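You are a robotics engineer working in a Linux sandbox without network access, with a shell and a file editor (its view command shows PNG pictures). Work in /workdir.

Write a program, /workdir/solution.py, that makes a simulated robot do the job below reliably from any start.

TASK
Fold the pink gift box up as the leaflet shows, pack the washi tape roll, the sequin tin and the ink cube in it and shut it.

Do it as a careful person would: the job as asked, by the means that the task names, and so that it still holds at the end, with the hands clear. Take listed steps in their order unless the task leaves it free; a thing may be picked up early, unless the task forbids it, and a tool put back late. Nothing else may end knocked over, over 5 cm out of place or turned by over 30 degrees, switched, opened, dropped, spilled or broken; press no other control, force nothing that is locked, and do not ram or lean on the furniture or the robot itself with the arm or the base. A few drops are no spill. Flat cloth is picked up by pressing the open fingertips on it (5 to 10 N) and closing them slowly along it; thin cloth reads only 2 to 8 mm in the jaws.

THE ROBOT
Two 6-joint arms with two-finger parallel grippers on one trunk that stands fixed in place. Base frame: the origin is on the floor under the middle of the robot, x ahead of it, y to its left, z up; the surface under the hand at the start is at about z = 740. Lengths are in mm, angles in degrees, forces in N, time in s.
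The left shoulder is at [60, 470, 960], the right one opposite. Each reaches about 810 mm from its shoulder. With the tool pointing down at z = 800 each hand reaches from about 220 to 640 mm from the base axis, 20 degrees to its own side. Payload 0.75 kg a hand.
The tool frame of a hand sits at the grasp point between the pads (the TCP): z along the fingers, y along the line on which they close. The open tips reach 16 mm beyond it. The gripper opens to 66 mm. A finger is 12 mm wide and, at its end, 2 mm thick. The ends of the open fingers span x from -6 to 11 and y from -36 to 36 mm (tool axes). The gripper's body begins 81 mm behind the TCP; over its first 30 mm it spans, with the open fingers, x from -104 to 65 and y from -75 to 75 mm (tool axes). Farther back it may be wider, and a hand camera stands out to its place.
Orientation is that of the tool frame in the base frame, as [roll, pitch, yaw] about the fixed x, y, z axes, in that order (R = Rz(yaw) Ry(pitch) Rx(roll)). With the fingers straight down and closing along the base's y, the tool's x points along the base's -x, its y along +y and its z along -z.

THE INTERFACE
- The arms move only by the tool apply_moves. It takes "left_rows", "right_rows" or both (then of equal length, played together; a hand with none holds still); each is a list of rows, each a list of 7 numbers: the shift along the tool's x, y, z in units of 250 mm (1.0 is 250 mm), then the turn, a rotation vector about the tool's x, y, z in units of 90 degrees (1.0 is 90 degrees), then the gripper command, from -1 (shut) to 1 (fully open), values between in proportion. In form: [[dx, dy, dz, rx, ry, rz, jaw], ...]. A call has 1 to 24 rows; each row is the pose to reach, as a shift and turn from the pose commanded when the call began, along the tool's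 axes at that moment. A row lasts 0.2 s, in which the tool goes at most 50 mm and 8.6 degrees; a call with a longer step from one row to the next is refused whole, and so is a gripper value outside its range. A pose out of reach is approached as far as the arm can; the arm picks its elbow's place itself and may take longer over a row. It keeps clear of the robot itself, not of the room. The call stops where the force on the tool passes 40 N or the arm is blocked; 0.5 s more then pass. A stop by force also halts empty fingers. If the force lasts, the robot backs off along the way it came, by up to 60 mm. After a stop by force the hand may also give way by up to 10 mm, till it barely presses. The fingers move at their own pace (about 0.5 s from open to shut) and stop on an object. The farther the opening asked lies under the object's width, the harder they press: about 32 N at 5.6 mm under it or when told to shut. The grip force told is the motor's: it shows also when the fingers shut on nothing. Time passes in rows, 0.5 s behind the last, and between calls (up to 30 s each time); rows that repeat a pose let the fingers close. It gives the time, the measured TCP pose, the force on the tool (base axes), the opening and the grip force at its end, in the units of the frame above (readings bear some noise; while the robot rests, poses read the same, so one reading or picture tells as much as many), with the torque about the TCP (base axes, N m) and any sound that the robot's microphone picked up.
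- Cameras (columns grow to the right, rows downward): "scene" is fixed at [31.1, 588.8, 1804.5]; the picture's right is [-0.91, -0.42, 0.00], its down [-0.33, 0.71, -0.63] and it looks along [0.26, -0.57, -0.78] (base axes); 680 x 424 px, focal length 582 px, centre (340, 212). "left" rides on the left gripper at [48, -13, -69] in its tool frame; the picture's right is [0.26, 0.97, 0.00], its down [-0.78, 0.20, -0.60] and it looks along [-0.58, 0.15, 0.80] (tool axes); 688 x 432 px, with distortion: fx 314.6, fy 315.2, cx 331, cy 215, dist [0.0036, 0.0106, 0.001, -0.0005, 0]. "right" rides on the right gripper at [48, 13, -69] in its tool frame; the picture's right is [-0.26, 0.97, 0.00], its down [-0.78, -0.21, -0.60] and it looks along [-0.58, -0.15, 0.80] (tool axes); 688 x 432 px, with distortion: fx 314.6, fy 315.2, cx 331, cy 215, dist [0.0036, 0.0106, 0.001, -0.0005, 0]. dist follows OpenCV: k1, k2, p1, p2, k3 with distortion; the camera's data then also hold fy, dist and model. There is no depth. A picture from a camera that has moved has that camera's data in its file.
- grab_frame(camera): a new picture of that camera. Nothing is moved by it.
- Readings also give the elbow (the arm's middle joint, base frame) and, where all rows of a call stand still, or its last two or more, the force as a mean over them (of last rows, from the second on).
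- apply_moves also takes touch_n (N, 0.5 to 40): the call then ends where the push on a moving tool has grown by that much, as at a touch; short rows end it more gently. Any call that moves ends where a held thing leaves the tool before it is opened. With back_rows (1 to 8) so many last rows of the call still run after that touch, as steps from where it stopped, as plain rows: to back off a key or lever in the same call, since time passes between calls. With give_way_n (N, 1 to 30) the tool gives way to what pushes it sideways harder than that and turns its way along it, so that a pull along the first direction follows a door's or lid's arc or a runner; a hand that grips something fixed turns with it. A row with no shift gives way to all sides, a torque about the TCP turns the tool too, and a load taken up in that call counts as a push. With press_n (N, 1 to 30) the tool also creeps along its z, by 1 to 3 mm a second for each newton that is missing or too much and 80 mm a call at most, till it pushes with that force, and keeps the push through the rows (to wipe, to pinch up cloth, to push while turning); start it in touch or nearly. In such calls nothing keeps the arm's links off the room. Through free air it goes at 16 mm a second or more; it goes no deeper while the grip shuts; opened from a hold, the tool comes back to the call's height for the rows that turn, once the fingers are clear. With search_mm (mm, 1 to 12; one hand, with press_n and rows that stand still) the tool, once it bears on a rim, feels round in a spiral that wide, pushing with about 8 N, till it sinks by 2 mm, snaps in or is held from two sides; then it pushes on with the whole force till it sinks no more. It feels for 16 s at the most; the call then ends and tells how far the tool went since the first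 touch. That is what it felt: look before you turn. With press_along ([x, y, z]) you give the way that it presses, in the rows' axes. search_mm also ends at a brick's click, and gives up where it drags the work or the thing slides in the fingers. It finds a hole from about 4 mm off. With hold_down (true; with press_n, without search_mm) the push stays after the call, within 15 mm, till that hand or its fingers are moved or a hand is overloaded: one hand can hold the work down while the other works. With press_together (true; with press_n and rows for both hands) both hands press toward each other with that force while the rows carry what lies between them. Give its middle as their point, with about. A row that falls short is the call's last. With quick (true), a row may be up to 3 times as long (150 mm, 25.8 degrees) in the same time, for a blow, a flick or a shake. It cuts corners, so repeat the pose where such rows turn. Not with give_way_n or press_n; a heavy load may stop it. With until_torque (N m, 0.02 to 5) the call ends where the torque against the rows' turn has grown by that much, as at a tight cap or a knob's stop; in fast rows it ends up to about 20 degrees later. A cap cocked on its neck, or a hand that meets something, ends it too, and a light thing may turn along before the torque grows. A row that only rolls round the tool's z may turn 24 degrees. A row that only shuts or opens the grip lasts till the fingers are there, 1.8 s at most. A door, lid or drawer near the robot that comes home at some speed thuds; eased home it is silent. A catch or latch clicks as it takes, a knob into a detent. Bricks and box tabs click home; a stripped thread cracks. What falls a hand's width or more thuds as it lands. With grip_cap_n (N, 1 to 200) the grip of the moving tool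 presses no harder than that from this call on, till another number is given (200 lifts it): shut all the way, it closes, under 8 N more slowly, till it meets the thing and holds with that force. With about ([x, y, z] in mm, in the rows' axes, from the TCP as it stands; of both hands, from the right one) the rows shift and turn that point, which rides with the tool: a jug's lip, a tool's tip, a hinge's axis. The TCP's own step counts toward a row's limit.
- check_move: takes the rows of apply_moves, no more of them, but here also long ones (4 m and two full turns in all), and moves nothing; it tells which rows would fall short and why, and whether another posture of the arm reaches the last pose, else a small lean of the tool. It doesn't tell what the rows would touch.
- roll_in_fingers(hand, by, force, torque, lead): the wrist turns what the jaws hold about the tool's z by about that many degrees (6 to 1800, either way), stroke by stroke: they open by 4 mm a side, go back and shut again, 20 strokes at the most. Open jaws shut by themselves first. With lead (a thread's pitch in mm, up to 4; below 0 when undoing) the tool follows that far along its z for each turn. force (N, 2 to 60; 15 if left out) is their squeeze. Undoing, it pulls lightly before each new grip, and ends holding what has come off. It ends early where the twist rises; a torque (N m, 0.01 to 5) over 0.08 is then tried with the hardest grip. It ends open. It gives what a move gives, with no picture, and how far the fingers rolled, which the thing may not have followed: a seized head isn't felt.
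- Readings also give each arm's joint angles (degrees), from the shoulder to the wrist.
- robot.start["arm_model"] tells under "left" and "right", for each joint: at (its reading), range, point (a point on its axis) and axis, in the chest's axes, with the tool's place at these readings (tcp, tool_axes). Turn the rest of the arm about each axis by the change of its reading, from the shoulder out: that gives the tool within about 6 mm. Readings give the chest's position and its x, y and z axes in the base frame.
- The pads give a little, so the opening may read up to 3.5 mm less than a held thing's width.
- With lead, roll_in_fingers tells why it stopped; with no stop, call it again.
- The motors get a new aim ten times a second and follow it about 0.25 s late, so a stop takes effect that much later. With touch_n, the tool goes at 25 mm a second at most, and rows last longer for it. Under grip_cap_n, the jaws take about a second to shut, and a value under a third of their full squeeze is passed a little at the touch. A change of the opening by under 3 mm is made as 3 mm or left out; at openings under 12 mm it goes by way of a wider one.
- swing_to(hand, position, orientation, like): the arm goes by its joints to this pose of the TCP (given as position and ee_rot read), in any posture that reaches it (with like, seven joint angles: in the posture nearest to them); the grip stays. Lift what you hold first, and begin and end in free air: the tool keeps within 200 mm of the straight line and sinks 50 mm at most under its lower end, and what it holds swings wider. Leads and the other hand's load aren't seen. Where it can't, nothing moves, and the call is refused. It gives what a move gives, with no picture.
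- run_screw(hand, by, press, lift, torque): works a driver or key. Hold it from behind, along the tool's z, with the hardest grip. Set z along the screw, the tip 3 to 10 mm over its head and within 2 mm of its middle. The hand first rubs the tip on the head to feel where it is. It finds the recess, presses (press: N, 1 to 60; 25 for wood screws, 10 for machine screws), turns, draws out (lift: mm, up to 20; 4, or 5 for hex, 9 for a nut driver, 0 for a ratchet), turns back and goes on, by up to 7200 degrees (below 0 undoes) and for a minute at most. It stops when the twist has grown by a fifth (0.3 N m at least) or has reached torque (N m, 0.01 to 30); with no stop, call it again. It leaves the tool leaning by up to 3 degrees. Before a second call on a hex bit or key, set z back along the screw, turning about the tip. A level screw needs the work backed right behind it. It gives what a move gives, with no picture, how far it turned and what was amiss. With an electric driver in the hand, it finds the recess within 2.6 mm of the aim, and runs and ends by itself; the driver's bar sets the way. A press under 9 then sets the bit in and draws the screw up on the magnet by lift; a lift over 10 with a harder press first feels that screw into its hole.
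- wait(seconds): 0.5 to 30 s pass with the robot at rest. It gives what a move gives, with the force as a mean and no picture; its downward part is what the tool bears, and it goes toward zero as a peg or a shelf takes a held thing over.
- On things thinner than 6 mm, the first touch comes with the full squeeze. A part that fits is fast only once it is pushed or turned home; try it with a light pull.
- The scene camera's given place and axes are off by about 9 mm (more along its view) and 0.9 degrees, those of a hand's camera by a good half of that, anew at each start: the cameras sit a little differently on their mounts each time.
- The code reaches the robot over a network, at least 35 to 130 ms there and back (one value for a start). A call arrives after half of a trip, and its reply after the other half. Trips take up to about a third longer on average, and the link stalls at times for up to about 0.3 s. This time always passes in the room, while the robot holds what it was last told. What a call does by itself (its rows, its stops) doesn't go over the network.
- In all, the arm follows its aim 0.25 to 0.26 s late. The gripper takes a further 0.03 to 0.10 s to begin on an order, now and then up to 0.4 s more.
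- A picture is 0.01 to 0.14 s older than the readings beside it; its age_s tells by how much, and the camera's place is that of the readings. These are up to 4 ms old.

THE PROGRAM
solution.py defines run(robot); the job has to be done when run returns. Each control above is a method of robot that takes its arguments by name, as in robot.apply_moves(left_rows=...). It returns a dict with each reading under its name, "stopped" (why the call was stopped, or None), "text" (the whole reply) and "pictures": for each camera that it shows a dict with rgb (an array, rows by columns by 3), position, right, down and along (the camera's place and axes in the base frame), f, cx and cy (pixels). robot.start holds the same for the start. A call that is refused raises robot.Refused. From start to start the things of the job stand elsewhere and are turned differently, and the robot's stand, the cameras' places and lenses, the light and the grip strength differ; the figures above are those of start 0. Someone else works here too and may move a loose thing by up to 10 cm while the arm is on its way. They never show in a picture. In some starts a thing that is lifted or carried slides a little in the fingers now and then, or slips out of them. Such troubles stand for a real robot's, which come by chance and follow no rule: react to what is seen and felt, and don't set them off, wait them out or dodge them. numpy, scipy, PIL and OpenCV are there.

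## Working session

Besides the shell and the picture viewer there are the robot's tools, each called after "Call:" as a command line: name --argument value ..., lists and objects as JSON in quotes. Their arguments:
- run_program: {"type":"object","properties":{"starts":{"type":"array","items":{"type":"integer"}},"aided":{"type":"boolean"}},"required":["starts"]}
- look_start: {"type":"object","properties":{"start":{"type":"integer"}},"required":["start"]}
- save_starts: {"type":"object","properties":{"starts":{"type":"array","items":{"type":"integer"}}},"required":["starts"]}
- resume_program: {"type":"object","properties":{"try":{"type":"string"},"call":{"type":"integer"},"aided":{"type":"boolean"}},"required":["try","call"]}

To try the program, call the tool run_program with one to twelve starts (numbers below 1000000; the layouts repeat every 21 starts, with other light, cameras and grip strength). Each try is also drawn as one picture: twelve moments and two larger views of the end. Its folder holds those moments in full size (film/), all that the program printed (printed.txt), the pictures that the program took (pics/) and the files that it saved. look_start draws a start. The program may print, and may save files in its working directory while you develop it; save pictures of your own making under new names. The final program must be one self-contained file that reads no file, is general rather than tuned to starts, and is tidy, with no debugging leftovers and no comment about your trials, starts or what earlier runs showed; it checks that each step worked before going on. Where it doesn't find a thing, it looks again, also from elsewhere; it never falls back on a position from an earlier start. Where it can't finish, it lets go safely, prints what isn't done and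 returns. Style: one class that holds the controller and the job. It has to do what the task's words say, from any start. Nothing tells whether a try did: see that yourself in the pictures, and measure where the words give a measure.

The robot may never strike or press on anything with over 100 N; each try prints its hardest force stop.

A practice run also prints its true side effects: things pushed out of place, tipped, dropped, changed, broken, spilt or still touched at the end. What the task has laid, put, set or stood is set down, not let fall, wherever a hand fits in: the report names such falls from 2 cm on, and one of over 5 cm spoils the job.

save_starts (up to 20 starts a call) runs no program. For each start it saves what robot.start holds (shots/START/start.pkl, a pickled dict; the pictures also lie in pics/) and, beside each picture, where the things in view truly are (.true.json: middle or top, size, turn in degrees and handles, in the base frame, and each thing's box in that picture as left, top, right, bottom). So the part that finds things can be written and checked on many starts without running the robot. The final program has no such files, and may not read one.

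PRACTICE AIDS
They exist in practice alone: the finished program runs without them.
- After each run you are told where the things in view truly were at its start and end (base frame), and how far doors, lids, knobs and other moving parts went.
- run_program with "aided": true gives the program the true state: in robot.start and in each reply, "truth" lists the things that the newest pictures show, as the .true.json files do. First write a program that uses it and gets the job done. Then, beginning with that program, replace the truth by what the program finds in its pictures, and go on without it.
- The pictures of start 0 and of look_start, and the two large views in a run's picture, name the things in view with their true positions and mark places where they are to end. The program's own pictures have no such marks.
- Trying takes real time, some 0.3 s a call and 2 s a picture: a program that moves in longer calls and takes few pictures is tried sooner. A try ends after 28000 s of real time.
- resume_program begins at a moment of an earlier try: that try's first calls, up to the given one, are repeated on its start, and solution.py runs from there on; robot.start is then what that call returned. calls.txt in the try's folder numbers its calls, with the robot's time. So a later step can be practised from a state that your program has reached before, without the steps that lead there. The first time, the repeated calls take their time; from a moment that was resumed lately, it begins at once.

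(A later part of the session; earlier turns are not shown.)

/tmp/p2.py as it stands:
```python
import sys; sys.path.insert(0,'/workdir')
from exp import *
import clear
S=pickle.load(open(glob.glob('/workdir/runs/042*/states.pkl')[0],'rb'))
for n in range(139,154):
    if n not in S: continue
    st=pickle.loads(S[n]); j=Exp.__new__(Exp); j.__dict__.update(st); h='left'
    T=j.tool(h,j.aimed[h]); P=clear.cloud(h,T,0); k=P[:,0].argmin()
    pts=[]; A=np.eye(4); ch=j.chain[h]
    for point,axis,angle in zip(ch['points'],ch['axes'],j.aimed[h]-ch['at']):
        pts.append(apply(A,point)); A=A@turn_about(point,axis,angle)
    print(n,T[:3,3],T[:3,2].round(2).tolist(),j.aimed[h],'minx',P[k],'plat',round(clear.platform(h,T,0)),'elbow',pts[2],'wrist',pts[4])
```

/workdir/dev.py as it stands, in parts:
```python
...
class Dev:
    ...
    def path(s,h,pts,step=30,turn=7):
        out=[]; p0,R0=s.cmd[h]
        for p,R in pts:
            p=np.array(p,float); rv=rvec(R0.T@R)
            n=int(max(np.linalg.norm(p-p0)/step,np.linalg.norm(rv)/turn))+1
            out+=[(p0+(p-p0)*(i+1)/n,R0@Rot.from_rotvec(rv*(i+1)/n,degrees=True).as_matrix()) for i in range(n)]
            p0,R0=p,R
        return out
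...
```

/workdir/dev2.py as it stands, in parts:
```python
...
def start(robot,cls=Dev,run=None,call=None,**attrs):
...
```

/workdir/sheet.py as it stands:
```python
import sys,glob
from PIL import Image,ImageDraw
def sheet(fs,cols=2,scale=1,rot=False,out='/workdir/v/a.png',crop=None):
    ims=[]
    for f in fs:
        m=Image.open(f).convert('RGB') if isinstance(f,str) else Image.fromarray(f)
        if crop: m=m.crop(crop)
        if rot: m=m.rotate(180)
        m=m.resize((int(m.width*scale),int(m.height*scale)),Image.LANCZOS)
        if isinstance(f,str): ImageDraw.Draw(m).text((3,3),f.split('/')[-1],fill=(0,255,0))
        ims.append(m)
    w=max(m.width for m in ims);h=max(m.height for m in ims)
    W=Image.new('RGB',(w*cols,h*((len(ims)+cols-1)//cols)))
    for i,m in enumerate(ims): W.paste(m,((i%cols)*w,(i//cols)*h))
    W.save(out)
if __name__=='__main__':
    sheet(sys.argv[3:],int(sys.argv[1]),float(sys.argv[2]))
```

```bash
cd /workdir; sed -n 420,820p p2.py
```

```text
    def crease(self, name, along, angles=None):
        """A frame on a crease: x along it, y to the panel as it lay flat, z the way it folds."""
        parent, point, axis, _ = PANELS[name]
        return self.panel(parent, angles) @ pose(
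            np.r_[point, CARD / 2] + along * np.abs(axis), np.transpose([axis, np.cross(Z, axis), Z]))

    def holding(self, C, angle, reach, slant, back, off=0.0):
        """The tool pose that holds a panel from its edge, the tips so far from the crease."""
        along = np.sign(C[:3, 0] @ back) * X
        R = tool_axes(-Y * cos(slant) - along * sin(slant), Z, along)
        return C @ pose(R=rot(X, angle)) @ finger_at(R, (0, reach + 5 * abs(sin(slant)), off))

    def touching(self, name, angles, R, spot, clear=0.0, sides=(-1, 1)):
        """The tool pose at which the shut fingers, their tips over a spot of a panel, touch its outside."""
        P = self.panel(name, angles)
        finger = finger_points(sides) @ (P[:3, :3].T @ R).T
        finger += np.r_[spot, 0] - finger[0]
        depth = finger[beyond(name, finger) <= 0, 2].max()
        return finger_at(R, apply(P, np.r_[spot, -depth - clear]))

    def on_floor(self, hand, y, lean, *places):
        """The tool, in the box frame, with its shut fingers on the floor or the flat lid; and a posture above it."""
        return self.choose(
            hand, [finger_at(aim(-SIGN[hand] * 82, lean, SIGN[hand] * roll), (0, y, 3.5)) for roll in (90, -90)],
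            lambda T: [backed(self.box @ T, 75)] + [box @ T for box in (self.box, *places)])

    def pin(self, hand, y, push=20):
        """Pin the floor to the table, and let the other hand check that the box is still in place."""
        T, posture = self.on_floor(hand, y, 30)
        T = self.box @ T
        self.approach(hand, posture, 0, backed(T, 8), 2)
        self.move(speed=20, **{hand: [T] + 3 * [Stop(T, -push * Z)] + [Stop(T, -push * Z, firm=(push, push + 3))]})
        self.glance(OTHER[hand])

    def bring(self, place):
        """Drag the box to a place in short pulls, with one hand on its floor and one on its lid."""
        def ways(box):
            return {hand: (box @ T - self.tool(hand))[:3, 3] * (1, 1, 0) for hand, T in holds.items()}

        def travels():
            return {hand: np.linalg.norm((goal @ T - self.box @ T)[:2, 3]) for hand, T in holds.items()}

        def pressed(hand, T, force):
            return Stop(T, force - push[hand] * Z, firm=(push[hand], push[hand] + 6))

        goal, holds, pull = on_table(*place), {}, dict.fromkeys(HANDS, 4.0)
        for hand, y in (("left", 0), ("right", -190)):
            holds[hand], posture = self.on_floor(hand, y, 20, goal)
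            self.swing(hand, posture, 0)
        push = {hand: 9 + 7 * travel / sum(travels().values()) for hand, travel in travels().items()}
        self.move(**{hand: [backed(self.box @ T, 8)] for hand, T in holds.items()})
        self.move(speed=40, rest=2, **{hand: [Stop(self.box @ T, -12 * Z, firm=(14, 18))] for hand, T in holds.items()})
        holds = {hand: pose(apply(inv(self.box), self.tool(hand)[:3, 3]), T[:3, :3]) for hand, T in holds.items()}
        for _ in range(24):
            farthest = max(travels().values())
            if farthest < 4:
                break
            following = blend(self.box, goal, min(12 / farthest, 1))
            wanted, self.aimed = ways(following), dict(self.q)
            self.move(speed=40, **{hand: [pressed(hand, following @ holds[hand], unit(way) * min(
                pull[hand], 1.2 * np.linalg.norm(way) + 2))] for hand, way in wanted.items()})
            short = ways(following)
            for hand in HANDS:
                pull[hand] = np.clip(pull[hand] + 0.2 * short[hand] @ unit(wanted[hand]), 0, 12)
            span = (following @ (holds["left"] - holds["right"]))[:3, 3]
            yaw = np.degrees(np.cross(span, short["right"] - short["left"])[2] / (span @ span))
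            self.box = on_table(*place_of(following) + (0, 0, yaw))
            self.box = shifted(self.box, -sum(ways(self.box).values()) / 2)
        self.aimed = dict(self.q)
        self.move(speed=80, **{hand: [Stop(self.tool(hand), -push[hand] * Z), self.tool(hand),
                                      backed(self.tool(hand), 80)] for hand in HANDS})

    # ------------------------------------------------------------ sides, ears and front wall

    def pinch_up(self, name, tries):
        """Raise a side or the inner wall off the table between a fingertip behind its crease and one on its edge.

        The first pinch only eases the crease, so that the next one takes the edge higher up the finger.
        """
        if name == "rim":
            along, width, behind, lean, back, first, most = 0, 49.5, 5, 0, X, 36, 44
        else:
            along, width, behind, lean, back, first, most = 35, 45, 7, 20, Y, 20, 54
        start = min(self.angles[name] + (self.angles["inner"] if name == "rim" else 0), 15)
        tilt, squeeze = min(58 - start, most) if name in self.eased else first, (12, 12, 15, 10)[tries % 4]
        C = self.crease(name, along)
        back, heel, wide = C[:3, :3].T @ self.box[:3, :3] @ back, np.array([0, -behind, CARD / 2]), width + behind

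        def at(angle, out=0.0, height=0.0):
            span = rot(X, angle) @ (0, width, -CARD / 2) - heel
            slant = np.interp(angle, (30, 56), (lean, min(lean, 6)))
            R = tool_axes(np.cross(unit(span), X) * cos(slant) - np.sign(back[0]) * X * sin(slant), span, back)
            finger = (8 if lean else 3, -np.sign(R[:, 1] @ span) * np.linalg.norm(span) / 2, TIP)
            return C @ placed(R, finger, heel + (0, out, height + width * max(-sin(angle), 0)))

        def pressed(angle, push, out=0.0):
            T, force = at(angle, out), -push * C[:3, 2]
            bearing = heel + np.interp(angle, (-3, 0, 3), (wide, 0.35 * wide, 0)) * Y
            twist = np.cross(apply(C, bearing) - T[:3, 3], force) + np.clip(angle, 0, 20) * 6 * C[:3, 0]
            return Stop(T, np.r_[force, twist], firm=(push + 6, push + 12) if push > 10 else None)

        self.swing("left", self.posture("left", at(-1, 2, 60), at(0), at(tilt)), wide + 4, at(-1, 2, 7))
        self.settle("left", at(-1, 2, 4), 0.8)
        self.glance("right")
        self.move(speed=25, left=[pressed(-1, 3, 2), pressed(0, 15, 2)])
        self.move(jaw={"left": 0}, rest=2, options={"grip_cap_n": squeeze}, left=[pressed(0, 15, 0.5)])
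        C = shifted(C, (self.tool("left") - at(0))[:3, 3] * (1, 1, 0))
        for angles in np.array_split(np.linspace(1.5, tilt, int(tilt / 1.8)), int(tilt / 16)):
            self.move(speed=80, left=[pressed(a, 15, np.interp(a, (0, 30, 55), (0, 1, -2))) for a in angles])
            if self.opening("left") < width - 10:
                self.rock_free(at(0)[:3, :3])
                raise Failed("the edge slipped from the fingers")
        self.wait(4)
        self.eased.add(name)
        rest = max(0.62 * (start + tilt - 11) - start, 0)
        self.angles[name] += rest
        self.move(speed=90, left=[pressed(a, 10) for a in np.linspace(tilt, rest + 4, 4)])
        self.move(speed=90, rest=2, jaw={"left": self.opening("left") + 6}, left=[at(rest, 2, 1)])
        self.move(speed=90, left=[at(rest, 2, 8), Stop(at(max(rest - 8, 0), 0, 65), jaw=wide + 12)])

    def rock_free(self, upright):
        """Part the left fingers and rock them upright on the card; that frees a tip that has caught in a crease."""
        T = self.tool("left")
        last = finger_at(upright, apply(T, (3, 0, TIP)))
        self.move(speed=60, options=FULL_GRIP, left=[
            Stop(T, -6 * Z), Stop(T, -6 * Z, 14), Stop(last, -8 * Z), last, shifted(last, 35 * Z)])

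    def stand_side(self, name, width=45):
        """Take a half-raised side between the fingers and turn it past upright."""
        C, start = self.crease(name, 42), self.angles[name]
        steep = np.clip(start + 25, 68, 90)
        depth = min((width * sin(start) - 3) / sin(steep), width - 21)
        wide = min(depth * np.tan(np.radians(steep - start)) + 22, 60)

        def around(slant, angle, opening, clear=0.0):
            turn = steep - angle
            return Stop(self.holding(C, steep, width * cos(turn) - depth, slant, Y,
                                     opening / 2 - width * sin(turn) - CARD / 2 - clear), jaw=opening)

        def held(slant, angle):
            return self.holding(C, angle, width - depth, slant, Y)

        def path_for(way):
            return [backed(around(way[0], start, wide, 9).pose, depth + 18), held(way[0], steep), held(*way)]

        (slant, top), posture = self.choose("left", [(s, top) for s in range(-8, 49, 8) for top in (120, 110)],
                                            path_for, lambda way: 3 * abs(way[0] - 8) - 15 * way[1])
        first = around(slant, start, wide, 9)
        self.approach("left", posture, wide, backed(first.pose, depth + 8))
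        way = [around(slant, a, depth * np.tan(np.radians(steep - a)) + CARD) for a in np.linspace(start, steep, 4)]
        self.move(speed=50, rest=3, left=[first] + way[:-1] + [way[-1]._replace(jaw=0)])
        self.move(speed=110, rest=12, left=[Stop(held(slant, a), -2 * Z) for a in np.linspace(steep, top, 6)])
        self.angles[name] = 0.6 * (top - 11)
        self.move(speed=110, left=[held(slant, a) for a in np.linspace(top, 76, 5)]
                  + [Stop(held(slant, 76), jaw=30), backed(held(slant, 76), depth + 35)])

    def press_side(self, name, top):
        """Push a standing side in to an angle; from nearly down on the floor it springs back upright.

        One finger pushes; the other hooks the side's edge, so that the first cannot slide to the crease.
        """
        self.pin("right", -30)
        start, sx = self.angles[name], np.sign(PANELS[name][1][0])

        def at(R, angle, force=0.0, clear=0.0, opening=13):
            outward = R[:, 1] * np.sign(R[:, 1] @ self.box[:3, 0]) * sx
            T = self.touching(name, {name: angle}, R, (sx * 114.5, 35), clear, [np.sign(R[:, 1] @ outward)])
            return Stop(shifted(T, -outward * opening / 2), force * self.panel(name, {name: angle})[:3, 2], opening)

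        R, posture = self.choose("left", [self.box[:3, :3] @ aim(-90, 30, roll) for roll in (90, -90)], lambda R: [
            shifted(at(R, start).pose, 45 * Z), at(R, start).pose, at(R, top).pose])
        first = at(R, start, 0, 10, 32)
        self.approach("left", posture, first.jaw, shifted(first.pose, 20 * Z), 2)
        self.move(speed=60, left=[first] + [
            at(R, a, np.interp(a - start, (0, 10, 60), (0, 2, 5)), 0, 13 if a > 100 else 24)
            for a in np.linspace(start, min(top, 135), 8)])
        if top > 135:
            for angle, force in zip(np.r_[np.linspace(135, top, 4)[1:], top, top], range(10, 20 + top - 155, 3)):
                self.move(speed=40, rest=2, left=[at(R, angle, force)])
                if (at(R, top).pose - self.tool("left"))[:3, 3] @ self.panel(name, {name: top})[:3, 2] < 1:
                    break
            self.wait(5)
            self.angles.update({name: sprung_back(top) - 3, **{e: -30 for e in EARS if PANELS[e][0] == name}})
        else:
            self.settle("left", at(R, top, 0, 0, 24).pose, 1)
        last = at(R, 90, 0, 8, 32)
        self.move(speed=80, left=[at(R, a, 0, 0, 13 if a > 125 else 26) for a in np.linspace(top, 95, 6)]
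                  + [last, shifted(last.pose, 45 * Z)])
        self.withdraw("right")

    def fold_ear(self, name, top):
        """Sweep an ear in with one finger and squeeze it towards its wall with the other."""
        sx, sy = np.sign(PANELS[name][3][0])
        hand = "left" if sy > 0 else "right"
        self.pin(OTHER[hand], 15 * sy)
        start, wall = self.angles[name], PANELS[name][0]

        def at(bearing, angle, force=0.0, clear=0.0):
            R = self.box[:3, :3] @ aim(np.degrees(np.arctan2(-sy * sin(bearing), -sx * cos(bearing))), 52)
            side = np.sign(R[:, 1] @ self.box[:3, 0]) * sx
            outward, opening = side * R[:, 1], np.interp(angle, (0, 50), (14, 48))
            spot = sx * 92, sy * np.interp(angle, (-30, 0), (120, 107))
            if angle > 100:
                finger = apply(self.touching(name, {name: angle}, R, spot, 0, [-side]), finger_points([0]))
                for opening in np.arange(12, 60, 0.25):
                    other = apply(inv(self.panel(wall)), finger + opening * outward)
                    if not ((beyond(wall, other) <= 1.5) & (other[:, 2] > 0)).any():
                        break
                opening += np.interp(angle, (90, 115, 157), (5, 1, -1.5))
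            push = force * self.panel(name, {name: angle})[:3, 2]
            push -= np.interp(angle, (105, 125), (0, 1)) * (push @ outward) * outward
            T = self.touching(name, {name: angle}, R, spot, clear, [-side])
            return Stop(shifted(T, outward * (opening + clear) / 2), push, opening)

        def path_for(bearing):
            first = at(bearing, start, 0, 8).pose
            return [shifted(first, 65 * Z), first] + [at(bearing, a).pose for a in (20, 65, top) if a > start]

        bearing, posture = self.choose(hand, range(80, 121, 10), path_for, lambda bearing: 4 * abs(bearing - 90))
        first = at(bearing, start, 0, 8)
        self.approach(hand, posture, first.jaw, first.pose, 2)
        for part in (np.linspace(start, 50, 8), np.linspace(60, 110, 6), np.linspace(118, top, 5)):
            if part[-1] > start:
                self.move(speed=60, **{hand: [at(bearing, a, 1 + a / 50) for a in part if a >= start]})
        self.settle(hand, at(bearing, top).pose, 1.5)
        self.wait(5)
        self.angles[name] = sprung_back(top)
        way = [at(bearing, a, f) for a, f in zip(np.linspace(top, 75, 6), np.linspace(3.5, 0, 6))]
        self.move(speed=80, **{hand: way + [shifted(way[-1].pose, 60 * Z)]})
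        self.withdraw(OTHER[hand])

    def across_front(self, lean):
        return self.box[:3, :3] @ tool_axes(-Z * cos(lean) - Y * sin(lean), Y * cos(lean) - Z * sin(lean), -X)

    def under_front(self, name, angles, reach, lean, opening, force, clear=0.0):
        """The inner finger against the outside of the front or the inner wall, so far from its crease."""
        R = self.across_front(lean)
        T = self.touching(name, angles, R, (0, PANELS[name][1][1] + reach), clear)
        T = shifted(T, Z * max(0, TABLE_Z + 2 - apply(T, finger_points())[:, 2].min()))
        outward = R[:, 1] * np.sign(R[:, 1] @ self.box[:3, 1])
        return Stop(shifted(T, outward * opening / 2), force * self.panel(name, angles)[:3, 2], opening)

    def raise_front(self):
        """Bend the front wall's own crease, pushing far from it: under the inner wall, or high on the wall itself."""
        self.pin("right", -40, 18)
        front, roll = self.angles["front"], self.angles["rim"] + self.angles["inner"]
        if front < 12:
            way = [self.under_front("inner", {"front": a, "rim": 0, "inner": roll + min(a / 4, 8)}, 28 + a / 18,
                                    np.interp(a, (30, 86), (52, 35)), 0, 0.5 + a / 45) for a in np.linspace(0, 86, 8)]
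        else:
            way = [self.under_front("front", {"front": a}, 38, 52, 0, a / 30) for a in np.linspace(front, 90, 7)]
        outside = shifted(way[0].pose, self.box[:3, :3] @ (0, 26, 2))
        self.approach("left", self.posture("left", shifted(outside, 50 * Z), way[0].pose, way[-1].pose), 0, outside)
        self.move(speed=60, left=way)
        self.wait(4)
        self.angles["front"] = 48
        self.move(speed=90, left=[stop.pose for stop in way[:2:-1]] + [backed(way[3].pose, 60)])
        self.withdraw("right")

    def roll_front(self):
        """Stand the front wall up and roll the inner wall down over the ears.

        The push starts close to the inner wall's crease and wipes away from it, so that the rim bends first.
        """
        self.pin("right", -35, 18)
        front, start, B = self.angles["front"], self.angles["rim"] + self.angles["inner"], self.box[:3, :3]

        def shape(front, roll):
            roll = max(roll, start)
            rim = np.clip(roll - np.interp(start, (10, 30, 100), (18, 30, 70)), 0, 90)
            return {"front": front, "rim": rim, "inner": roll - rim}

        def pushing(front, roll, *how):
            return self.under_front("inner", shape(front, roll), *how)

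        def astride(front, roll, reach, force, spare, clear=0.0):
            angles = shape(front, roll)
            tip = apply(self.panel("inner", angles), (0, 123.3 + reach, -clear))
            local = apply(inv(self.panel("front", angles)), tip)
            R, opening = self.across_front(90 - front), local[2] + spare
            return Stop(finger_at(R, tip, -np.sign(R[:, 1] @ B[:, 1]) * opening / 2),
                        B @ (0, spare / 3 * (force > 0), -force), opening)

        if start > 60:
            outside = astride(front, start, 30, 0, 12, 14)
            rising = [astride(a, start, 30, 0, 0, 4) for a in np.linspace(front, 90, 4)]
        else:
            outside = pushing(front, start, 9, np.interp(front, (45, 90), (50, 36)), 40, 0, 10)
            rising = [pushing(a, start + a / 10 - 4, 9, np.interp(a, (45, 90), (50, 36)), 40, a / 18 - 1.5)
                      for a in np.linspace(front, 90, 4)]
            rising += [pushing(90, *p) for p in ((start + 35, 12, 30, 42, 8), (85, 17, 18, 46, 8), (105, 24, 6, 50, 6))]
        down = [astride(90, *p) for p in ((122, 30, 4, 6), (138, 29, 4, 2), (152, 28, 3, 0))]
        self.approach("left", self.posture("left", backed(outside.pose, 50), rising[-1].pose, down[-1].pose),
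                      outside.jaw, outside.pose)
        for part in [rising[:4]] + [[stop] for stop in rising[4:] + down]:
            self.move(speed=70, free=False, left=part)
        self.load["left"], self.clicks = np.zeros(6), 0
        self.anchor("left")
        self.seat_tabs()

    def on_front(self, y, z):
        return finger_at(self.across_front(0), apply(self.box, (0, y, z)))

    def press_front_home(self):
        """Go astride the standing front wall once more and seat its tabs."""
        self.pin("right", -35, 18)
        self.approach("left", self.posture("left", self.on_front(60, 90), self.on_front(60, 14)), 40,
                      self.on_front(60, 58))
        self.seat_tabs()

    def seat_tabs(self):
        """Squeeze the inner wall against the front wall and push its tabs down into their slots."""
        at, B, pin = self.on_front, self.box[:3, :3], self.tool("right")
        self.move(speed=50, left=[Stop(at(60, 20), jaw=31), at(60, 14)])
        self.settle("left", at(60, 12), 1.5)
        self.move(speed=50, rest=6, options={"grip_cap_n": 20},
                  left=[Stop(at(62, 12), jaw=26), Stop(at(66, 12), jaw=0)])
        for push in (6, 12, 18):
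            if self.opening("left") < 10.5:
                break
            self.move(speed=50, rest=3, left=[Stop(at(67, 12), B @ (0, push, 0))],
                      right=[Stop(pin, B @ (0, -0.7 * push, -22))])
        if self.opening("left") > 13:
            raise Failed("the inner wall did not close")
        self.angles.update(front=90, rim=90, inner=90)
        for push in (22, 30):
            if self.clicks < 2:
                self.move(speed=50, rest=5, left=[Stop(at(68, 12), B @ (0, 3, -push), firm=(push, push + 2))])
        self.move(speed=50, left=[at(68, 9)], right=[Stop(pin, -18 * Z)])
        self.move(speed=80, options=FULL_GRIP, left=[Stop(at(66, 12), jaw=24), at(66, 58)])
        if self.clicks < 2:
            self.move(speed=80, left=[Stop(at(66, 56), jaw=0)])
            self.settle("left", at(66, 54), 1.5)
            self.move(speed=50, rest=3, left=[at(66, 50), Stop(at(66, 49), -10 * Z, firm=(14, 18))])
        self.move(left=[at(66, 54), at(66, 90)])
        self.withdraw("right")

    # ------------------------------------------------------------ back wall, wings and flap

    def take_front(self):
        """Take the box by its double front wall with the left hand."""
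        T = self.box @ finger_at(tool_axes(X * sin(38) - Z * cos(38), Y, -X), (0, 68, 20))
        above = shifted(T, 34 * Z)
        self.approach("left", self.posture("left", shifted(T, 80 * Z), T), 32, above)
        self.move(speed=70, left=[T])
        self.settle("left", T, 1.5)
        self.shut_on("left", T)
        if not 4 < self.opening("left") < 14:
            raise Failed("the front wall was missed")
        self.handle = inv(self.box) @ self.tool("left")

    def let_go_of_front(self):
        T = self.box @ self.handle
        self.handle = None
        self.move(speed=90, left=[T, Stop(T, jaw=26), shifted(T, 70 * Z)])

    def slide_to(self, place):
        """Slide the box by its front wall to a place and hold it down there."""
        if self.handle is None:
            self.take_front()
        goal = on_table(*place)
        self.move(speed=60, left=[blend(self.box, goal, u) @ self.handle for u in np.linspace(0, 1, 5)])
        self.box = goal
        self.settle("left", goal @ self.handle, 1.5)
        self.move(left=[Stop(goal @ self.handle, -12 * Z)])
        if self.opening("left") < 4:
            raise Failed("the front wall slipped from the fingers")

    def raise_back(self):
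        """Tip the box till its lid can be taken, set it down again and lift the back wall upright."""
        goal, shares = on_table(410, 0, 0), np.linspace(0, 1, 16)

        def tipped(angle):
            return self.box @ turn_about(np.array([0, 73, 0.0]), X, -angle)

        def held(slant, box, back, lid, flap, out=0.0):
            C = self.crease("flap", -10, {"back": back, "lid": lid})
            return backed(box @ inv(self.box) @ self.holding(C, flap, 13, slant, -X), out)

        slant, posture = self.choose("right", range(0, 41, 10), lambda s: [
            held(s, tipped(15), -3, 0, 17, 60), held(s, tipped(15), -3, 0, 17), held(s, goal, 91, 22, -13)])
        first = held(slant, tipped(15), -3, 0, 17)
        self.move(speed=60, left=[tipped(15 * u) @ self.handle for u in shares[::5]])
        self.approach("right", posture, 50, first, 2)
        self.shut_on("right", first, 3)
        self.move(left=[tipped(15 - 15 * u) @ self.handle for u in shares],
                  right=[held(slant, tipped(15 - 15 * u), 28 * u - 3, 10 * u, 17 - 14 * u) for u in shares])
        places = [blend(self.box, goal, u) for u in shares]
        self.move(left=[Stop(box @ self.handle, -4 * Z) for box in places],
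                  right=[held(slant, box, 25 + 45 * u, 10 + 4 * u, 3 - 8 * u) for box, u in zip(places, shares)])
        self.box = goal
        self.angles.update(back=44, lid=8)
        self.slide_to(place_of(goal))
        self.move(speed=110, right=[held(slant, goal, 70 + 21 * u, 14 + 8 * u, -5 - 8 * u) for u in shares[::5]])
        self.wait(5)
        self.move(speed=110, right=[held(slant, goal, 91 - 43 * u, 22 - 16 * u, 13 * u - 13) for u in shares[::3]]
                  + [Stop(held(slant, goal, 48, 6, 0), jaw=40), held(slant, goal, 48, 6, 0, 55)])

    def turn_leaf(self, name, along, reach, back, slants, top, give=0):
        """Take a wing or the flap of the raised lid and turn it in, while the lid's creases give way so far."""
```

View /workdir/runs/103_start195/film.png

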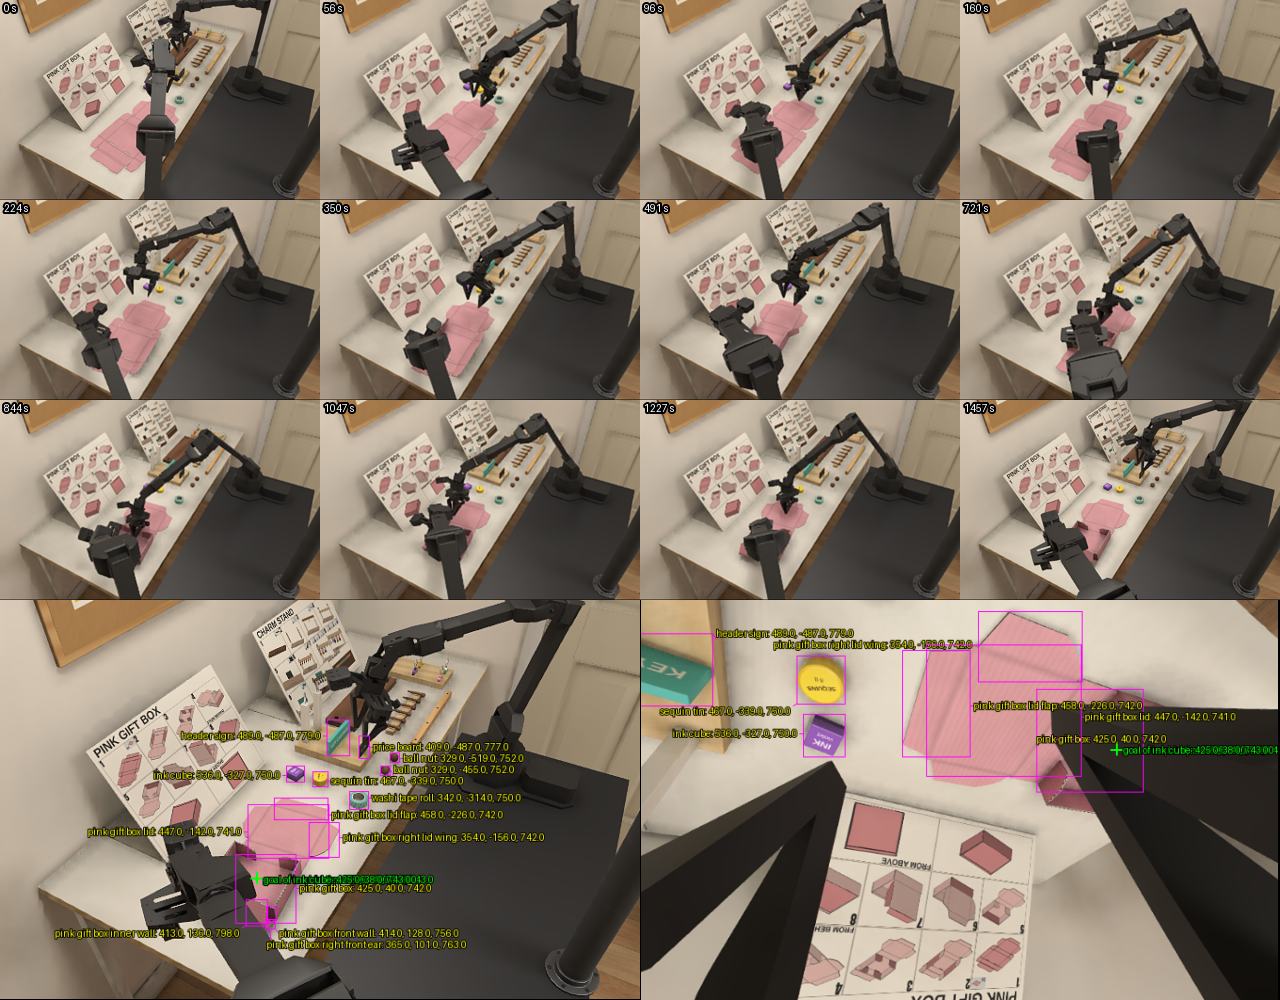

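```bash
cd /workdir && cat seq.py; grep -n -i "stop" runs/103_start195/calls.txt | cut -c1-200 | head -30; sed -n 1,3p runs/103_start195/calls.txt; ls runs/103_start195/pics/*.png | tr '\n' ' ' | sed 's#runs/103_start195/pics/##g;s/.png//g'; cat wrapper.py
```

```text
import sys,glob
d=glob.glob(f'runs/{sys.argv[1]}')[0]; a,b=int(sys.argv[2]),int(sys.argv[3])
L=[l.split() for l in open(d+'/calls.txt')]
out=[];t0=0
for l in L:
    n,t,k=int(l[0]),float(l[1]),l[3]
    if a<=n<=b:
        if k=='grab_frame':
            f=glob.glob(f'{d}/pics/{n:03d}_*.png'); out.append(f'[{n}{f[0].split("_")[-1][0].upper() if f else ""}]')
        elif k=='wait': out.append(f'W{n}')
        else: out.append(f'{t-t0:.1f}')
    t0=t
print(' '.join(out).replace('] [','][').replace('W','\nW'))
1 3.2 s apply_moves
2 5.8 s apply_moves
3 6.0 s grab_frame
000_left 000_right 000_scene 004_left 006_left 010_left 013_left 015_left 019_right 022_right 026_right 029_right 031_right 034_right 036_left 049_left 051_right 067_left 070_right 079_right 090_left 092_right 101_right 115_left 117_right 125_right 136_left 138_right 147_right 161_left 163_right 181_right 184_left 204_right 206_left 216_left 218_right 222_left 236_right 238_left 248_right 250_left 258_left 260_right 264_left 276_right 279_left 284_left 298_right 300_left 304_right 317_left 319_right 329_right 331_left 336_left 348_right 350_left 355_right 366_right 369_left 373_right 383_left 385_right 390_left 403_right 405_left 410_right 421_left 423_right 433_right 435_left 439_left 448_right 450_left 454_left 469_right 471_left 484_right 486_left 491_left 495_right 497_left 501_left 510_right 512_left 527_right 529_left 533_left 544_right 546_left 566_right 569_left 573_left 583_right 585_left 598_right 600_left 605_left 614_right 616_left 629_right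 631_left 635_left 644_right 646_left 659_right 661_left 666_left 676_right 678_left 695_right 697_left 701_left 710_right 712_left 725_right 727_left import sys; sys.path.insert(0,'/workdir')
from dev2 import *
W=dict.fromkeys('roll_front seat_tabs raise_front shut_lid press_lid_home'.split(),'own')
W.update(dict.fromkeys('pinch_up press_side fold_ear raise_back overbend_wing pack'.split(),None))
def run(robot):
    start(robot,watch=W,most=5,limit=2100)
```

```bash
cd /workdir && python3 seq.py 103_start195 380 520; python3 sheet.py 3 0.62 runs/103_start195/pics/{433_right,435_left,448_right,450_left,469_right,471_left,484_right,486_left,510_right}.png; cat probe.py
```

```text
3.5 3.7 [382] 4.8 [384] 4.2 1.4 3.1 [388] 5.1 1.2 4.5 
W392 3.5 2.2 3.7 [396] 4.8 [398] 4.8 1.4 3.1 [402] 5.4 1.3 1.1 1.0 1.1 1.0 2.3 1.3 1.6 1.1 3.2 2.7 3.7 [416] 4.5 [418] 4.5 3.5 1.5 1.9 1.6 1.5 1.5 1.8 1.3 1.1 3.6 3.7 [431] 3.8 [433R] 3.9 1.5 3.1 [437] 3.6 2.5 3.7 [441] 1.6 [443] 4.8 1.5 2.9 [447] 4.9 1.2 3.9 1.5 1.1 3.3 2.7 3.7 [456] 4.6 [458] 4.7 3.5 1.5 1.8 1.7 1.5 1.4 1.7 1.2 1.3 1.9 3.5 3.5 [472] 3.6 [474] 3.9 1.5 3.0 [478] 5.0 1.2 1.1 3.9 1.4 1.2 3.4 2.9 3.7 [488] 4.8 [490] 4.7 3.5 1.4 1.9 1.8 1.4 1.5 1.5 1.7 1.2 1.9 1.7 1.8 2.1 1.8 1.9 1.9 3.5 3.7 [510R] 3.8 [512L] 3.9 1.5 3.1 [516] 5.1 1.2 1.1 3.9
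def run(robot):
    s=robot.start
    print(s['text'][:900].replace('\n',' | '))
    for c in ('scene','right','left'):
        robot.grab_frame(camera=c)
```

View /workdir/v/a.png

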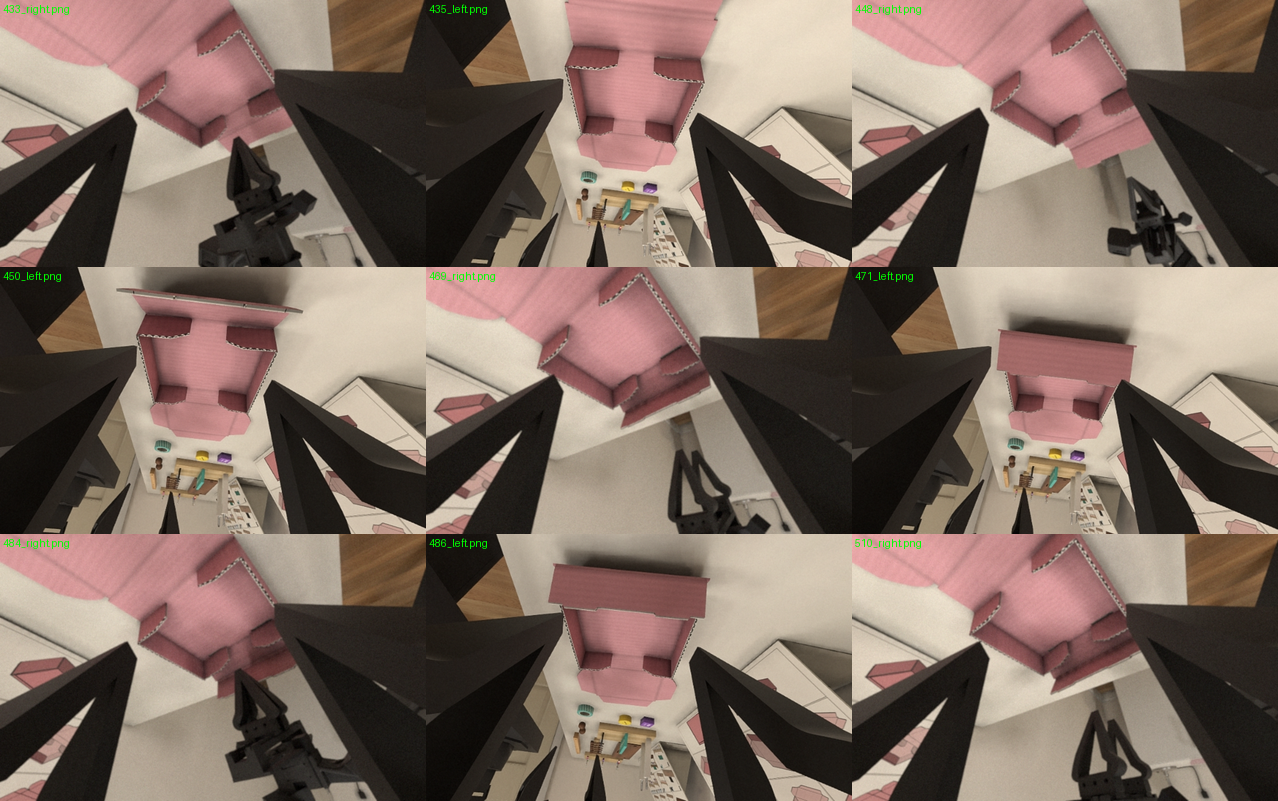

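```bash
cd /workdir && cat > solution.py <<'E'
import sys; sys.path.insert(0,'/workdir')
from dev2 import *
W=dict.fromkeys('roll_front seat_tabs'.split(),'own')
def run(robot):
    start(robot,watch=W,most=3,limit=2100,until=('slide the box to raise the back wall',))
E
grep -n "def tell" -A8 dev2.py | head -5
```

```text
68:    def tell(s,tag,h,cam=None):
69-        n=s.robot.n; r=s.reply; b=s.box[:3,:3].T
70-        if cam=='scene': s.robot.grab_frame(camera=cam)
71-        elif cam: s.look(cam)
72-        T=s.true_angles(n+1); out=[f'{sh(k)}{t:.0f}' for k,t in T.items() if abs(t-s.last.get(k,0))>1.2]; s.last={**s.last,**{k:t for k,t in T.items() if abs(t-s.last.get(k,0))>1.2}}
```

Call:
run_program --starts '[195,193]' --aided true

```text
start 195: the program ran to its end; ended at 938 s after 452 calls; force stops 3, the hardest at 40 N; side effects: gift box front is still touched; gift box inner is still touched; picture: runs/104_start195/film.png
truly, at the start (base frame, mm): pink gift box middle [429.0, 17.0, 741.0], turned 173.0 degrees; washi tape roll middle [342.0, -314.0, 750.0], turned -99.0 degrees; pink gift box inside top [429.0, 15.0, 743.0], turned 173.0 degrees; sequin tin middle [467.0, -339.0, 750.0], turned -68.0 degrees; ink cube middle [536.0, -327.0, 750.0], turned -99.0 degrees; price board middle [409.0, -487.0, 777.0], turned -90.0 degrees; header sign middle [489.0, -487.0, 779.0], turned -90.0 degrees; stand post middle [574.0, -452.0, 835.0], turned -90.0 degrees; ball nut middle [329.0, -455.0, 752.0], turned -90.0 degrees; stand post middle [574.0, -522.0, 835.0], turned -90.0 degrees; parts holder middle [492.0, -487.0, 752.0], turned -90.0 degrees; ball nut middle [329.0, -519.0, 752.0], turned -90.0 degrees; pink gift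 box lid flap middle [394.0, -248.0, 741.0], turned to 0.0 degrees (shut 90.0, open 0.0); pink gift box right back ear middle [314.0, -62.0, 741.0], turned to 0.0 degrees (shut 90.0, open 0.0); pink gift box right side middle [326.0, 30.0, 741.0], turned to 0.0 degrees (shut 90.0, open 0.0); charm peg middle [393.0, -646.0, 758.0], turned -90.0 degrees
truly, at the end (base frame, mm): pink gift box middle [420.0, 62.0, 742.0], turned -179.0 degrees; washi tape roll middle [342.0, -314.0, 750.0], turned -99.0 degrees; pink gift box inside top [420.0, 60.0, 743.0], turned -179.0 degrees; sequin tin middle [467.0, -339.0, 750.0], turned -68.0 degrees; ink cube middle [536.0, -327.0, 750.0], turned -99.0 degrees; pink gift box inner wall middle [418.0, 127.0, 765.0], turned to 99.3 degrees (shut 90.0, open 0.0); pink gift box front wall middle [418.0, 134.0, 764.0], turned to 89.6 degrees (shut 90.0, open 0.0); pink gift box wall top middle [418.0, 131.0, 787.0], turned to 81.3 degrees (shut 90.0, open 0.0); pink gift box right front ear middle [366.0, 129.0, 763.0], turned to 89.6 degrees (shut 90.0, open 0.0); pink gift box left front ear middle [470.0, 132.0, 763.0], turned to 89.6 degrees (shut 90.0, open 0.0); pink gift box right side middle [339.0, 60.0, 765.0], turned to 91.6 degrees (shut 90.0, open 0.0); pink gift box left side middle [500.0, 64.0, 765.0], turned to 91.4 degrees (shut 90.0, open 0.0); pink gift box right back ear middle [365.0, -6.0, 764.0], turned to 93.7 degrees (shut 90.0, open 0.0); pink gift box left back ear middle [476.0, -4.0, 764.0], turned to 92.6 degrees (shut 90.0, open 0.0); pink gift box back wall middle [422.0, -32.0, 742.0], turned to -0.6 degrees (shut 90.0, open 0.0); pink gift box lid middle [423.0, -121.0, 742.0], turned to 0.0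 degrees (shut 90.0, open 0.0)
truly, parts that move: pink gift box lid flap turns from 90 (shut) to 0 (open) degrees: 0 at the start, 0 to 0.4 on the way, 0.4 at the end; pink gift box right back ear turns from 90 (shut) to 0 (open) degrees: 0 at the start, -72.1 to 162.8 on the way, 93.7 at the end; pink gift box right side turns from 90 (shut) to 0 (open) degrees: 0 at the start, 0 to 158.7 on the way, 91.6 at the end; pink gift box right lid wing turns from 90 (shut) to 0 (open) degrees: 0 at the start, 0 to 0.7 on the way, 0.7 at the end; pink gift box lid turns from 90 (shut) to 0 (open) degrees: 0 at the start, -0.4 to 0.1 on the way, 0 at the end; pink gift box left lid wing turns from 90 (shut) to 0 (open) degrees: 0 at the start, 0 to 0.5 on the way, 0.4 at the end; pink gift box back wall turns from 90 (shut) to 0 (open) degrees: -0 at the start, -0.6 to 0.5 on the way, -0.6 at the end; pink gift box right front ear turns from 90 (shut) to 0 (open) degrees: -0 at the start, -66.6 to 167.7 on the way, 89.6 at the end
real 1634s cpu 49s ['#442 t919 roll the front wall over (from 401): [401  42   4]  FW88(89) RIM99(81) IN90(98) nFE95(90)', '#452 t938 slide the box to raise the back wall (from 442): [416  62   0]  RIM90(81) IN90(99) BW0(-1) LID0(0)']

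start 193: the program ran to its end; ended at 263 s after 146 calls; force stops 0; side effects: none; picture: runs/104_start193/film.png
truly, at the start (base frame, mm): pink gift box middle [366.0, 27.0, 741.0], turned -166.0 degrees; washi tape roll middle [313.0, -355.0, 750.0], turned -76.0 degrees; pink gift box inside top [366.0, 26.0, 743.0], turned -166.0 degrees; sequin tin middle [474.0, -352.0, 750.0], turned -81.0 degrees; ink cube middle [545.0, -274.0, 750.0], turned -59.0 degrees; pink gift box right side middle [265.0, 3.0, 741.0], turned to 0.0 degrees (shut 90.0, open 0.0); pink gift box right back ear middle [287.0, -88.0, 741.0], turned to 0.0 degrees (shut 90.0, open 0.0); pink gift box back wall middle [388.0, -64.0, 741.0], turned to -0.0 degrees (shut 90.0, open 0.0); pink gift box right front ear middle [242.0, 97.0, 741.0], turned to -0.0 degrees (shut 90.0, open 0.0); pink gift box right lid wing middle [318.0, -176.0, 741.0], turned to 0.0 degrees (shut 90.0, open 0.0); pink gift box front wall middle [344.0, 119.0, 741.0], turned to -0.0 degrees (shut 90.0, open 0.0); pink gift box lid middle [409.0, -151.0, 741.0], turned to -0.0 degrees (shut 90.0, open 0.0); price board middle [409.0, -487.0, 777.0], turned -90.0 degrees; ball nut middle [329.0, -455.0, 752.0], turned -90.0 degrees; pink gift box wall top middle [338.0, 144.0, 741.0], turned to -0.0 degrees (shut 90.0, open 0.0); pink gift box left side middle [467.0, 52.0, 741.0], turned to 0.0 degrees (shut 90.0, open 0.0)
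truly, at the end (base frame, mm): pink gift box middle [403.0, 42.0, 742.0], turned -173.0 degrees; washi tape roll middle [313.0, -355.0, 750.0], turned -76.0 degrees; pink gift box inside top [403.0, 40.0, 743.0], turned -173.0 degrees; sequin tin middle [474.0, -352.0, 750.0], turned -81.0 degrees; ink cube middle [545.0, -274.0, 750.0], turned -59.0 degrees; pink gift box lid middle [426.0, -140.0, 741.0], turned to 0.0 degrees (shut 90.0, open 0.0); pink gift box right front ear middle [288.0, 125.0, 746.0], turned to 0.0 degrees (shut 90.0, open 0.0); pink gift box back wall middle [415.0, -52.0, 742.0], turned to -0.0 degrees (shut 90.0, open 0.0); pink gift box wall top middle [388.0, 161.0, 742.0], turned to 0.0 degrees (shut 90.0, open 0.0); pink gift box front wall middle [391.0, 136.0, 742.0], turned to 0.4 degrees (shut 90.0, open 0.0); pink gift box inner wall middle [385.0, 186.0, 742.0], turned to 0.0 degrees (shut 90.0, open 0.0); pink gift box left lid wing middle [520.0, -131.0, 742.0], turned to 0.2 degrees (shut 90.0, open 0.0); pink gift box right lid wing middle [333.0, -154.0, 742.0], turned to 0.5 degrees (shut 90.0, open 0.0); pink gift box left back ear middle [518.0, -38.0, 742.0], turned to 0.1 degrees (shut 90.0, open 0.0); pink gift box right back ear middle [312.0, -64.0, 746.0], turned to 0.0 degrees (shut 90.0, open 0.0); pink gift box lid flap middle [437.0, -224.0, 742.0], turned to 0.1 degrees (shut 90.0, open 0.0)
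truly, parts that move: pink gift box right side turns from 90 (shut) to 0 (open) degrees: 0 at the start, 0 to 31.2 on the way, 10.7 at the end; pink gift box right back ear turns from 90 (shut) to 0 (open) degrees: 0 at the start, 0 to 0.1 on the way, 0 at the end; pink gift box back wall turns from 90 (shut) to 0 (open) degrees: -0 at the start, -0 to 0.1 on the way, -0 at the end; pink gift box right front ear turns from 90 (shut) to 0 (open) degrees: -0 at the start, -0 to -0 on the way, 0 at the end; pink gift box right lid wing turns from 90 (shut) to 0 (open) degrees: 0 at the start, 0 to 0.5 on the way, 0.5 at the end; pink gift box front wall turns from 90 (shut) to 0 (open) degrees: -0 at the start, -0 to 0.4 on the way, 0.4 at the end; pink gift box lid turns from 90 (shut) to 0 (open) degrees: -0 at the start, -0 to -0 on the way, 0 at the end; pink gift box wall top turns from 90 (shut) to 0 (open) degrees: -0 at the start, -0 to -0 on the way, 0 at the end
real 430s cpu 16s ['Trying to lift the near side: the edge slipped from the fingers.', '#146 t263 lift the near side (from 129): [404  47   8]  nS10(11) nBE-4(0)']
```

```bash
cd /workdir && cp main_103.py solution.py; cut -c1-220 runs/104_start195/trace.txt; echo; cut -c1-200 runs/104_start193/trace.txt
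```

```text
#24 cal True [425.1  15.1  -8.3] gauge [-3.9 -1.9 -1.3] offs [ 0.6 -0.4  0.5  0.2 -0.9 -1.1] [-1.4 -0.3 -0.1  3.2  2.8 -0.8] 5s
Trying to move the box to lift the near side: stopped in row 2 (right hand): the force on the tool passed its limit at 40 N (the readings are from after the stop); the commanded pose is now the measured one.
  at #34 ['<lambda>:1717', 'bring:1123', 'move:75']
#40 t88 move the box to lift the near side (from 28): [417  28  -4] 
Trying to move the box to lift the near side: stopped in row 3 (right hand): the force on the tool passed its limit at 40 N (the readings are from after the stop); the commanded pose is now the measured one.
  at #47 ['<lambda>:1717', 'bring:1123', 'move:75']
#53 t118 move the box to lift the near side (from 40): [412  46   3] 
#68 t145 lift the near side (from 53): [414  45   2]  nS6(6)
#86 t178 lift the near side (from 68): [414  44   3]  nS26(26)
#105 t211 lift the far side (from 86): [418  44   3]  fS4(4)
#126 t253 lift the far side (from 105): [412  47   3]  IN4(-0) fS19(20)
#139 t280 stand the far side up (from 126): [397  44   4]  IN5(-0) fS46(47)
#148 t301 stand the far side up (from 139): [393  43   4]  IN4(-0) fS60(60) nBE5(0)
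#165 t343 square the far side (from 148): [392  43   4]  fS93(93) fFE-35(-34) fBE-39(-39)
#177 t370 move the box to stand the near side up (from 165): [426  46   5] 
#186 t392 stand the near side up (from 177): [428  46   6]  nS66(66)
#206 t438 square the near side (from 186): [427  43   6]  nS94(94) nFE-37(-37) nBE-40(-40)
#225 t480 fold the near front ear in (from 206): [431  36   5]  nS85(86) nFE97(96)
#247 t526 fold the near back ear in (from 225): [433  37   4]  IN5(0) nBE96(94)
#259 t555 move the box to fold the far front ear in (from 247): [406  43   4] 
#280 t598 fold the far front ear in (from 259): [403  42   5]  fS88(88) fFE92(91)
#299 t640 fold the far back ear in (from 280): [401  40   3]  fBE94(93)
#319 t679 lift the inner wall (from 299): [402  39   3]  RIM10(1) IN4(9)
#341 t720 push the near side upright (from 319): [408  34   0]  RIM8(1) IN3(8) nS92(92)
#357 t756 lift the inner wall (from 341): [409  31   0]  RIM25(1) IN4(25)
Trying to move the box to push the far side upright: stopped in row 4 (right hand): the force on the tool passed its limit at 40 N (the readings are from after the stop); the commanded pose is now the measured one.
  at #362 ['<lambda>:1717', 'bring:1123', 'move:75']
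#368 t784 move the box to push the far side upright (from 357): [407  43   3]  RIM25(2) IN5(25)
#387 t822 push the far side upright (from 368): [404  43   4]  RIM22(2) IN3(25) fS92(92)
#401 t862 raise the front wall (from 387): [404  43   4]  FW41(39) RIM18(4) IN8(25)
  #409 roll_front:1359 l [0, 85, 51] F [-2, 4, 1] op 39.5 0 FW89 RIM6 [408.  45.   5.] 0
  #411 roll_front:1359 l [0, 78, 47] F [-4, 6, 11] op 42.9 1 FW91 RIM24 IN46 fFE98 nFE98 [408.  45.   5.] 0
  #413 roll_front:1359 l [0, 77, 42] F [-3, 5, 9] op 46.0 0 RIM62 IN44 fFE100 nFE100 [408.  45.   5.] 0
  #415 roll_front:1359 l [0, 74, 36] F [-4, 4, 6] op 49.9 1 RIM84 IN42 fFE95 nFE96 [408.  45.   5.] 0
  #417 roll_front:1359 l [1, 65, 28] F [-4, 4, 5] op 40.0 0 FW88 RIM92 IN46 fFE90 nFE91 [408.  45.   5.] 0
  #419 roll_front:1359 l [-1, 63, 22] F [0, -1, 5] op 30.4 1 RIM97 IN50 nFE90 [408.  45.   5.] 0
  #421 roll_front:1359 l [-1, 62, 20] F [1, -1, 6] op 22.9 2 IN57 [408.  45.   5.] 0
  #423 seat_tabs:1377 l [-2, 59, 14] F [0, -1, 4] op 31.2 1 IN52 [408.  45.   5.] 0
  #426 seat_tabs:1379 l [0, 64, 12] F [5, -8, -1] op 17.2 16 RIM78 IN91 [408.  45.   5.] 0
  #428 seat_tabs:1384 l [-4, 69, 12] F [6, -18, 0] op 8.6 18
  #428 seat_tabs:1384 r [-4, -34, 3] F [9, 14, 18] op 0.0 25 FW90 RIM70 IN110 [405.  45.   5.] 0
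  #430 seat_tabs:1391 l [-3, 70, 11] F [3, -11, 20] op 8.6 18 RIM81 IN100 [405.  45.   5.] 0 heard: click, click
  #432 seat_tabs:1392 l [-4, 69, 10] F [-3, -1, 13] op 8.6 18
  #432 seat_tabs:1392 r [-4, -35, 3] F [5, 7, 18] op 0.0 25 [405.  45.   5.] 0
  #434 seat_tabs:1393 l [6, 73, 52] F [0, -1, -4] op 23.7 0 IN98 [405.  45.   5.] 0
  #436 seat_tabs:1398 l [-1, 65, 89] F [0, 0, -4] op 23.7 0 [405.  45.   5.] 0
#442 t919 roll the front wall over (from 401): [401  42   4]  FW88(89) RIM99(81) IN90(98) nFE95(90)
#452 t938 slide the box to raise the back wall (from 442): [416  62   0]  RIM90(81) IN90(99) BW0(-1) LID0(0)

#24 cal True [366.6  32.5  14.7] gauge [0.6 5.5 0.7] offs [-0.5 -0.2  0.5 -1.4  1.2  0.1] [ 2.   0.6 -0.7 -3.8 -1.8  3.2] 5s
#44 t91 move the box to lift the near side (from 28): [405  44   8] 
Trying to lift the near side: the edge slipped from the fingers.
  at #56 ['<lambda>:1724', 'pinch_up:1175']
#62 t120 lift the near side (from 44): [389  46   9]  nS0(-0) nBE-4(0)
#88 t163 move the box to lift the near side (from 62): [410  49   7] 
#107 t193 lift the near side (from 88): [390  48   8]  nS0(1)
#129 t230 move the box to lift the near side (from 107): [410  45   7]  nBE-6(0)
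Trying to lift the near side: the edge slipped from the fingers.
  at #140 ['<lambda>:1724', 'pinch_up:1175']
#146 t263 lift the near side (from 129): [404  47   8]  nS10(11) nBE-4(0)
```

```bash
cd /workdir && python3 - <<'E'
import sheet
d='runs/103_start195/pics/'
sheet.sheet([d+f+'.png' for f in ('450_left','471_left','512_left','546_left')],2,1.9,crop=(170,0,520,260))
E
ls runs/103_start195/film; sed -n '396,458p' runs/103_start195/calls.txt | awk '{printf "%s:%s ",$1,$2}'
```

```text
00_0s.png
01_56s.png
02_96s.png
03_160s.png
04_224s.png
05_350s.png
06_491s.png
07_721s.png
08_844s.png
09_1047s.png
10_1227s.png
11_1457s.png
396:854.0 397:858.8 398:858.9 399:863.7 400:865.1 401:868.2 402:868.4 403:873.8 404:875.1 405:876.2 406:877.2 407:878.3 408:879.3 409:881.6 410:882.9 411:884.5 412:885.6 413:888.8 414:891.5 415:895.2 416:895.3 417:899.8 418:900.0 419:904.5 420:908.0 421:909.5 422:911.4 423:913.0 424:914.5 425:916.0 426:917.8 427:919.1 428:920.2 429:923.8 430:927.5 431:927.6 432:931.4 433:931.5 434:935.4 435:936.9 436:940.0 437:940.1 438:943.7 439:946.2 440:949.9 441:950.0 442:951.6 443:951.7 444:956.5 445:958.0 446:960.9 447:961.1 448:966.0 449:967.2 450:971.1 451:972.6 452:973.7 453:977.0 454:979.7 455:983.4 456:983.5 457:988.1 458:988.2 
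```

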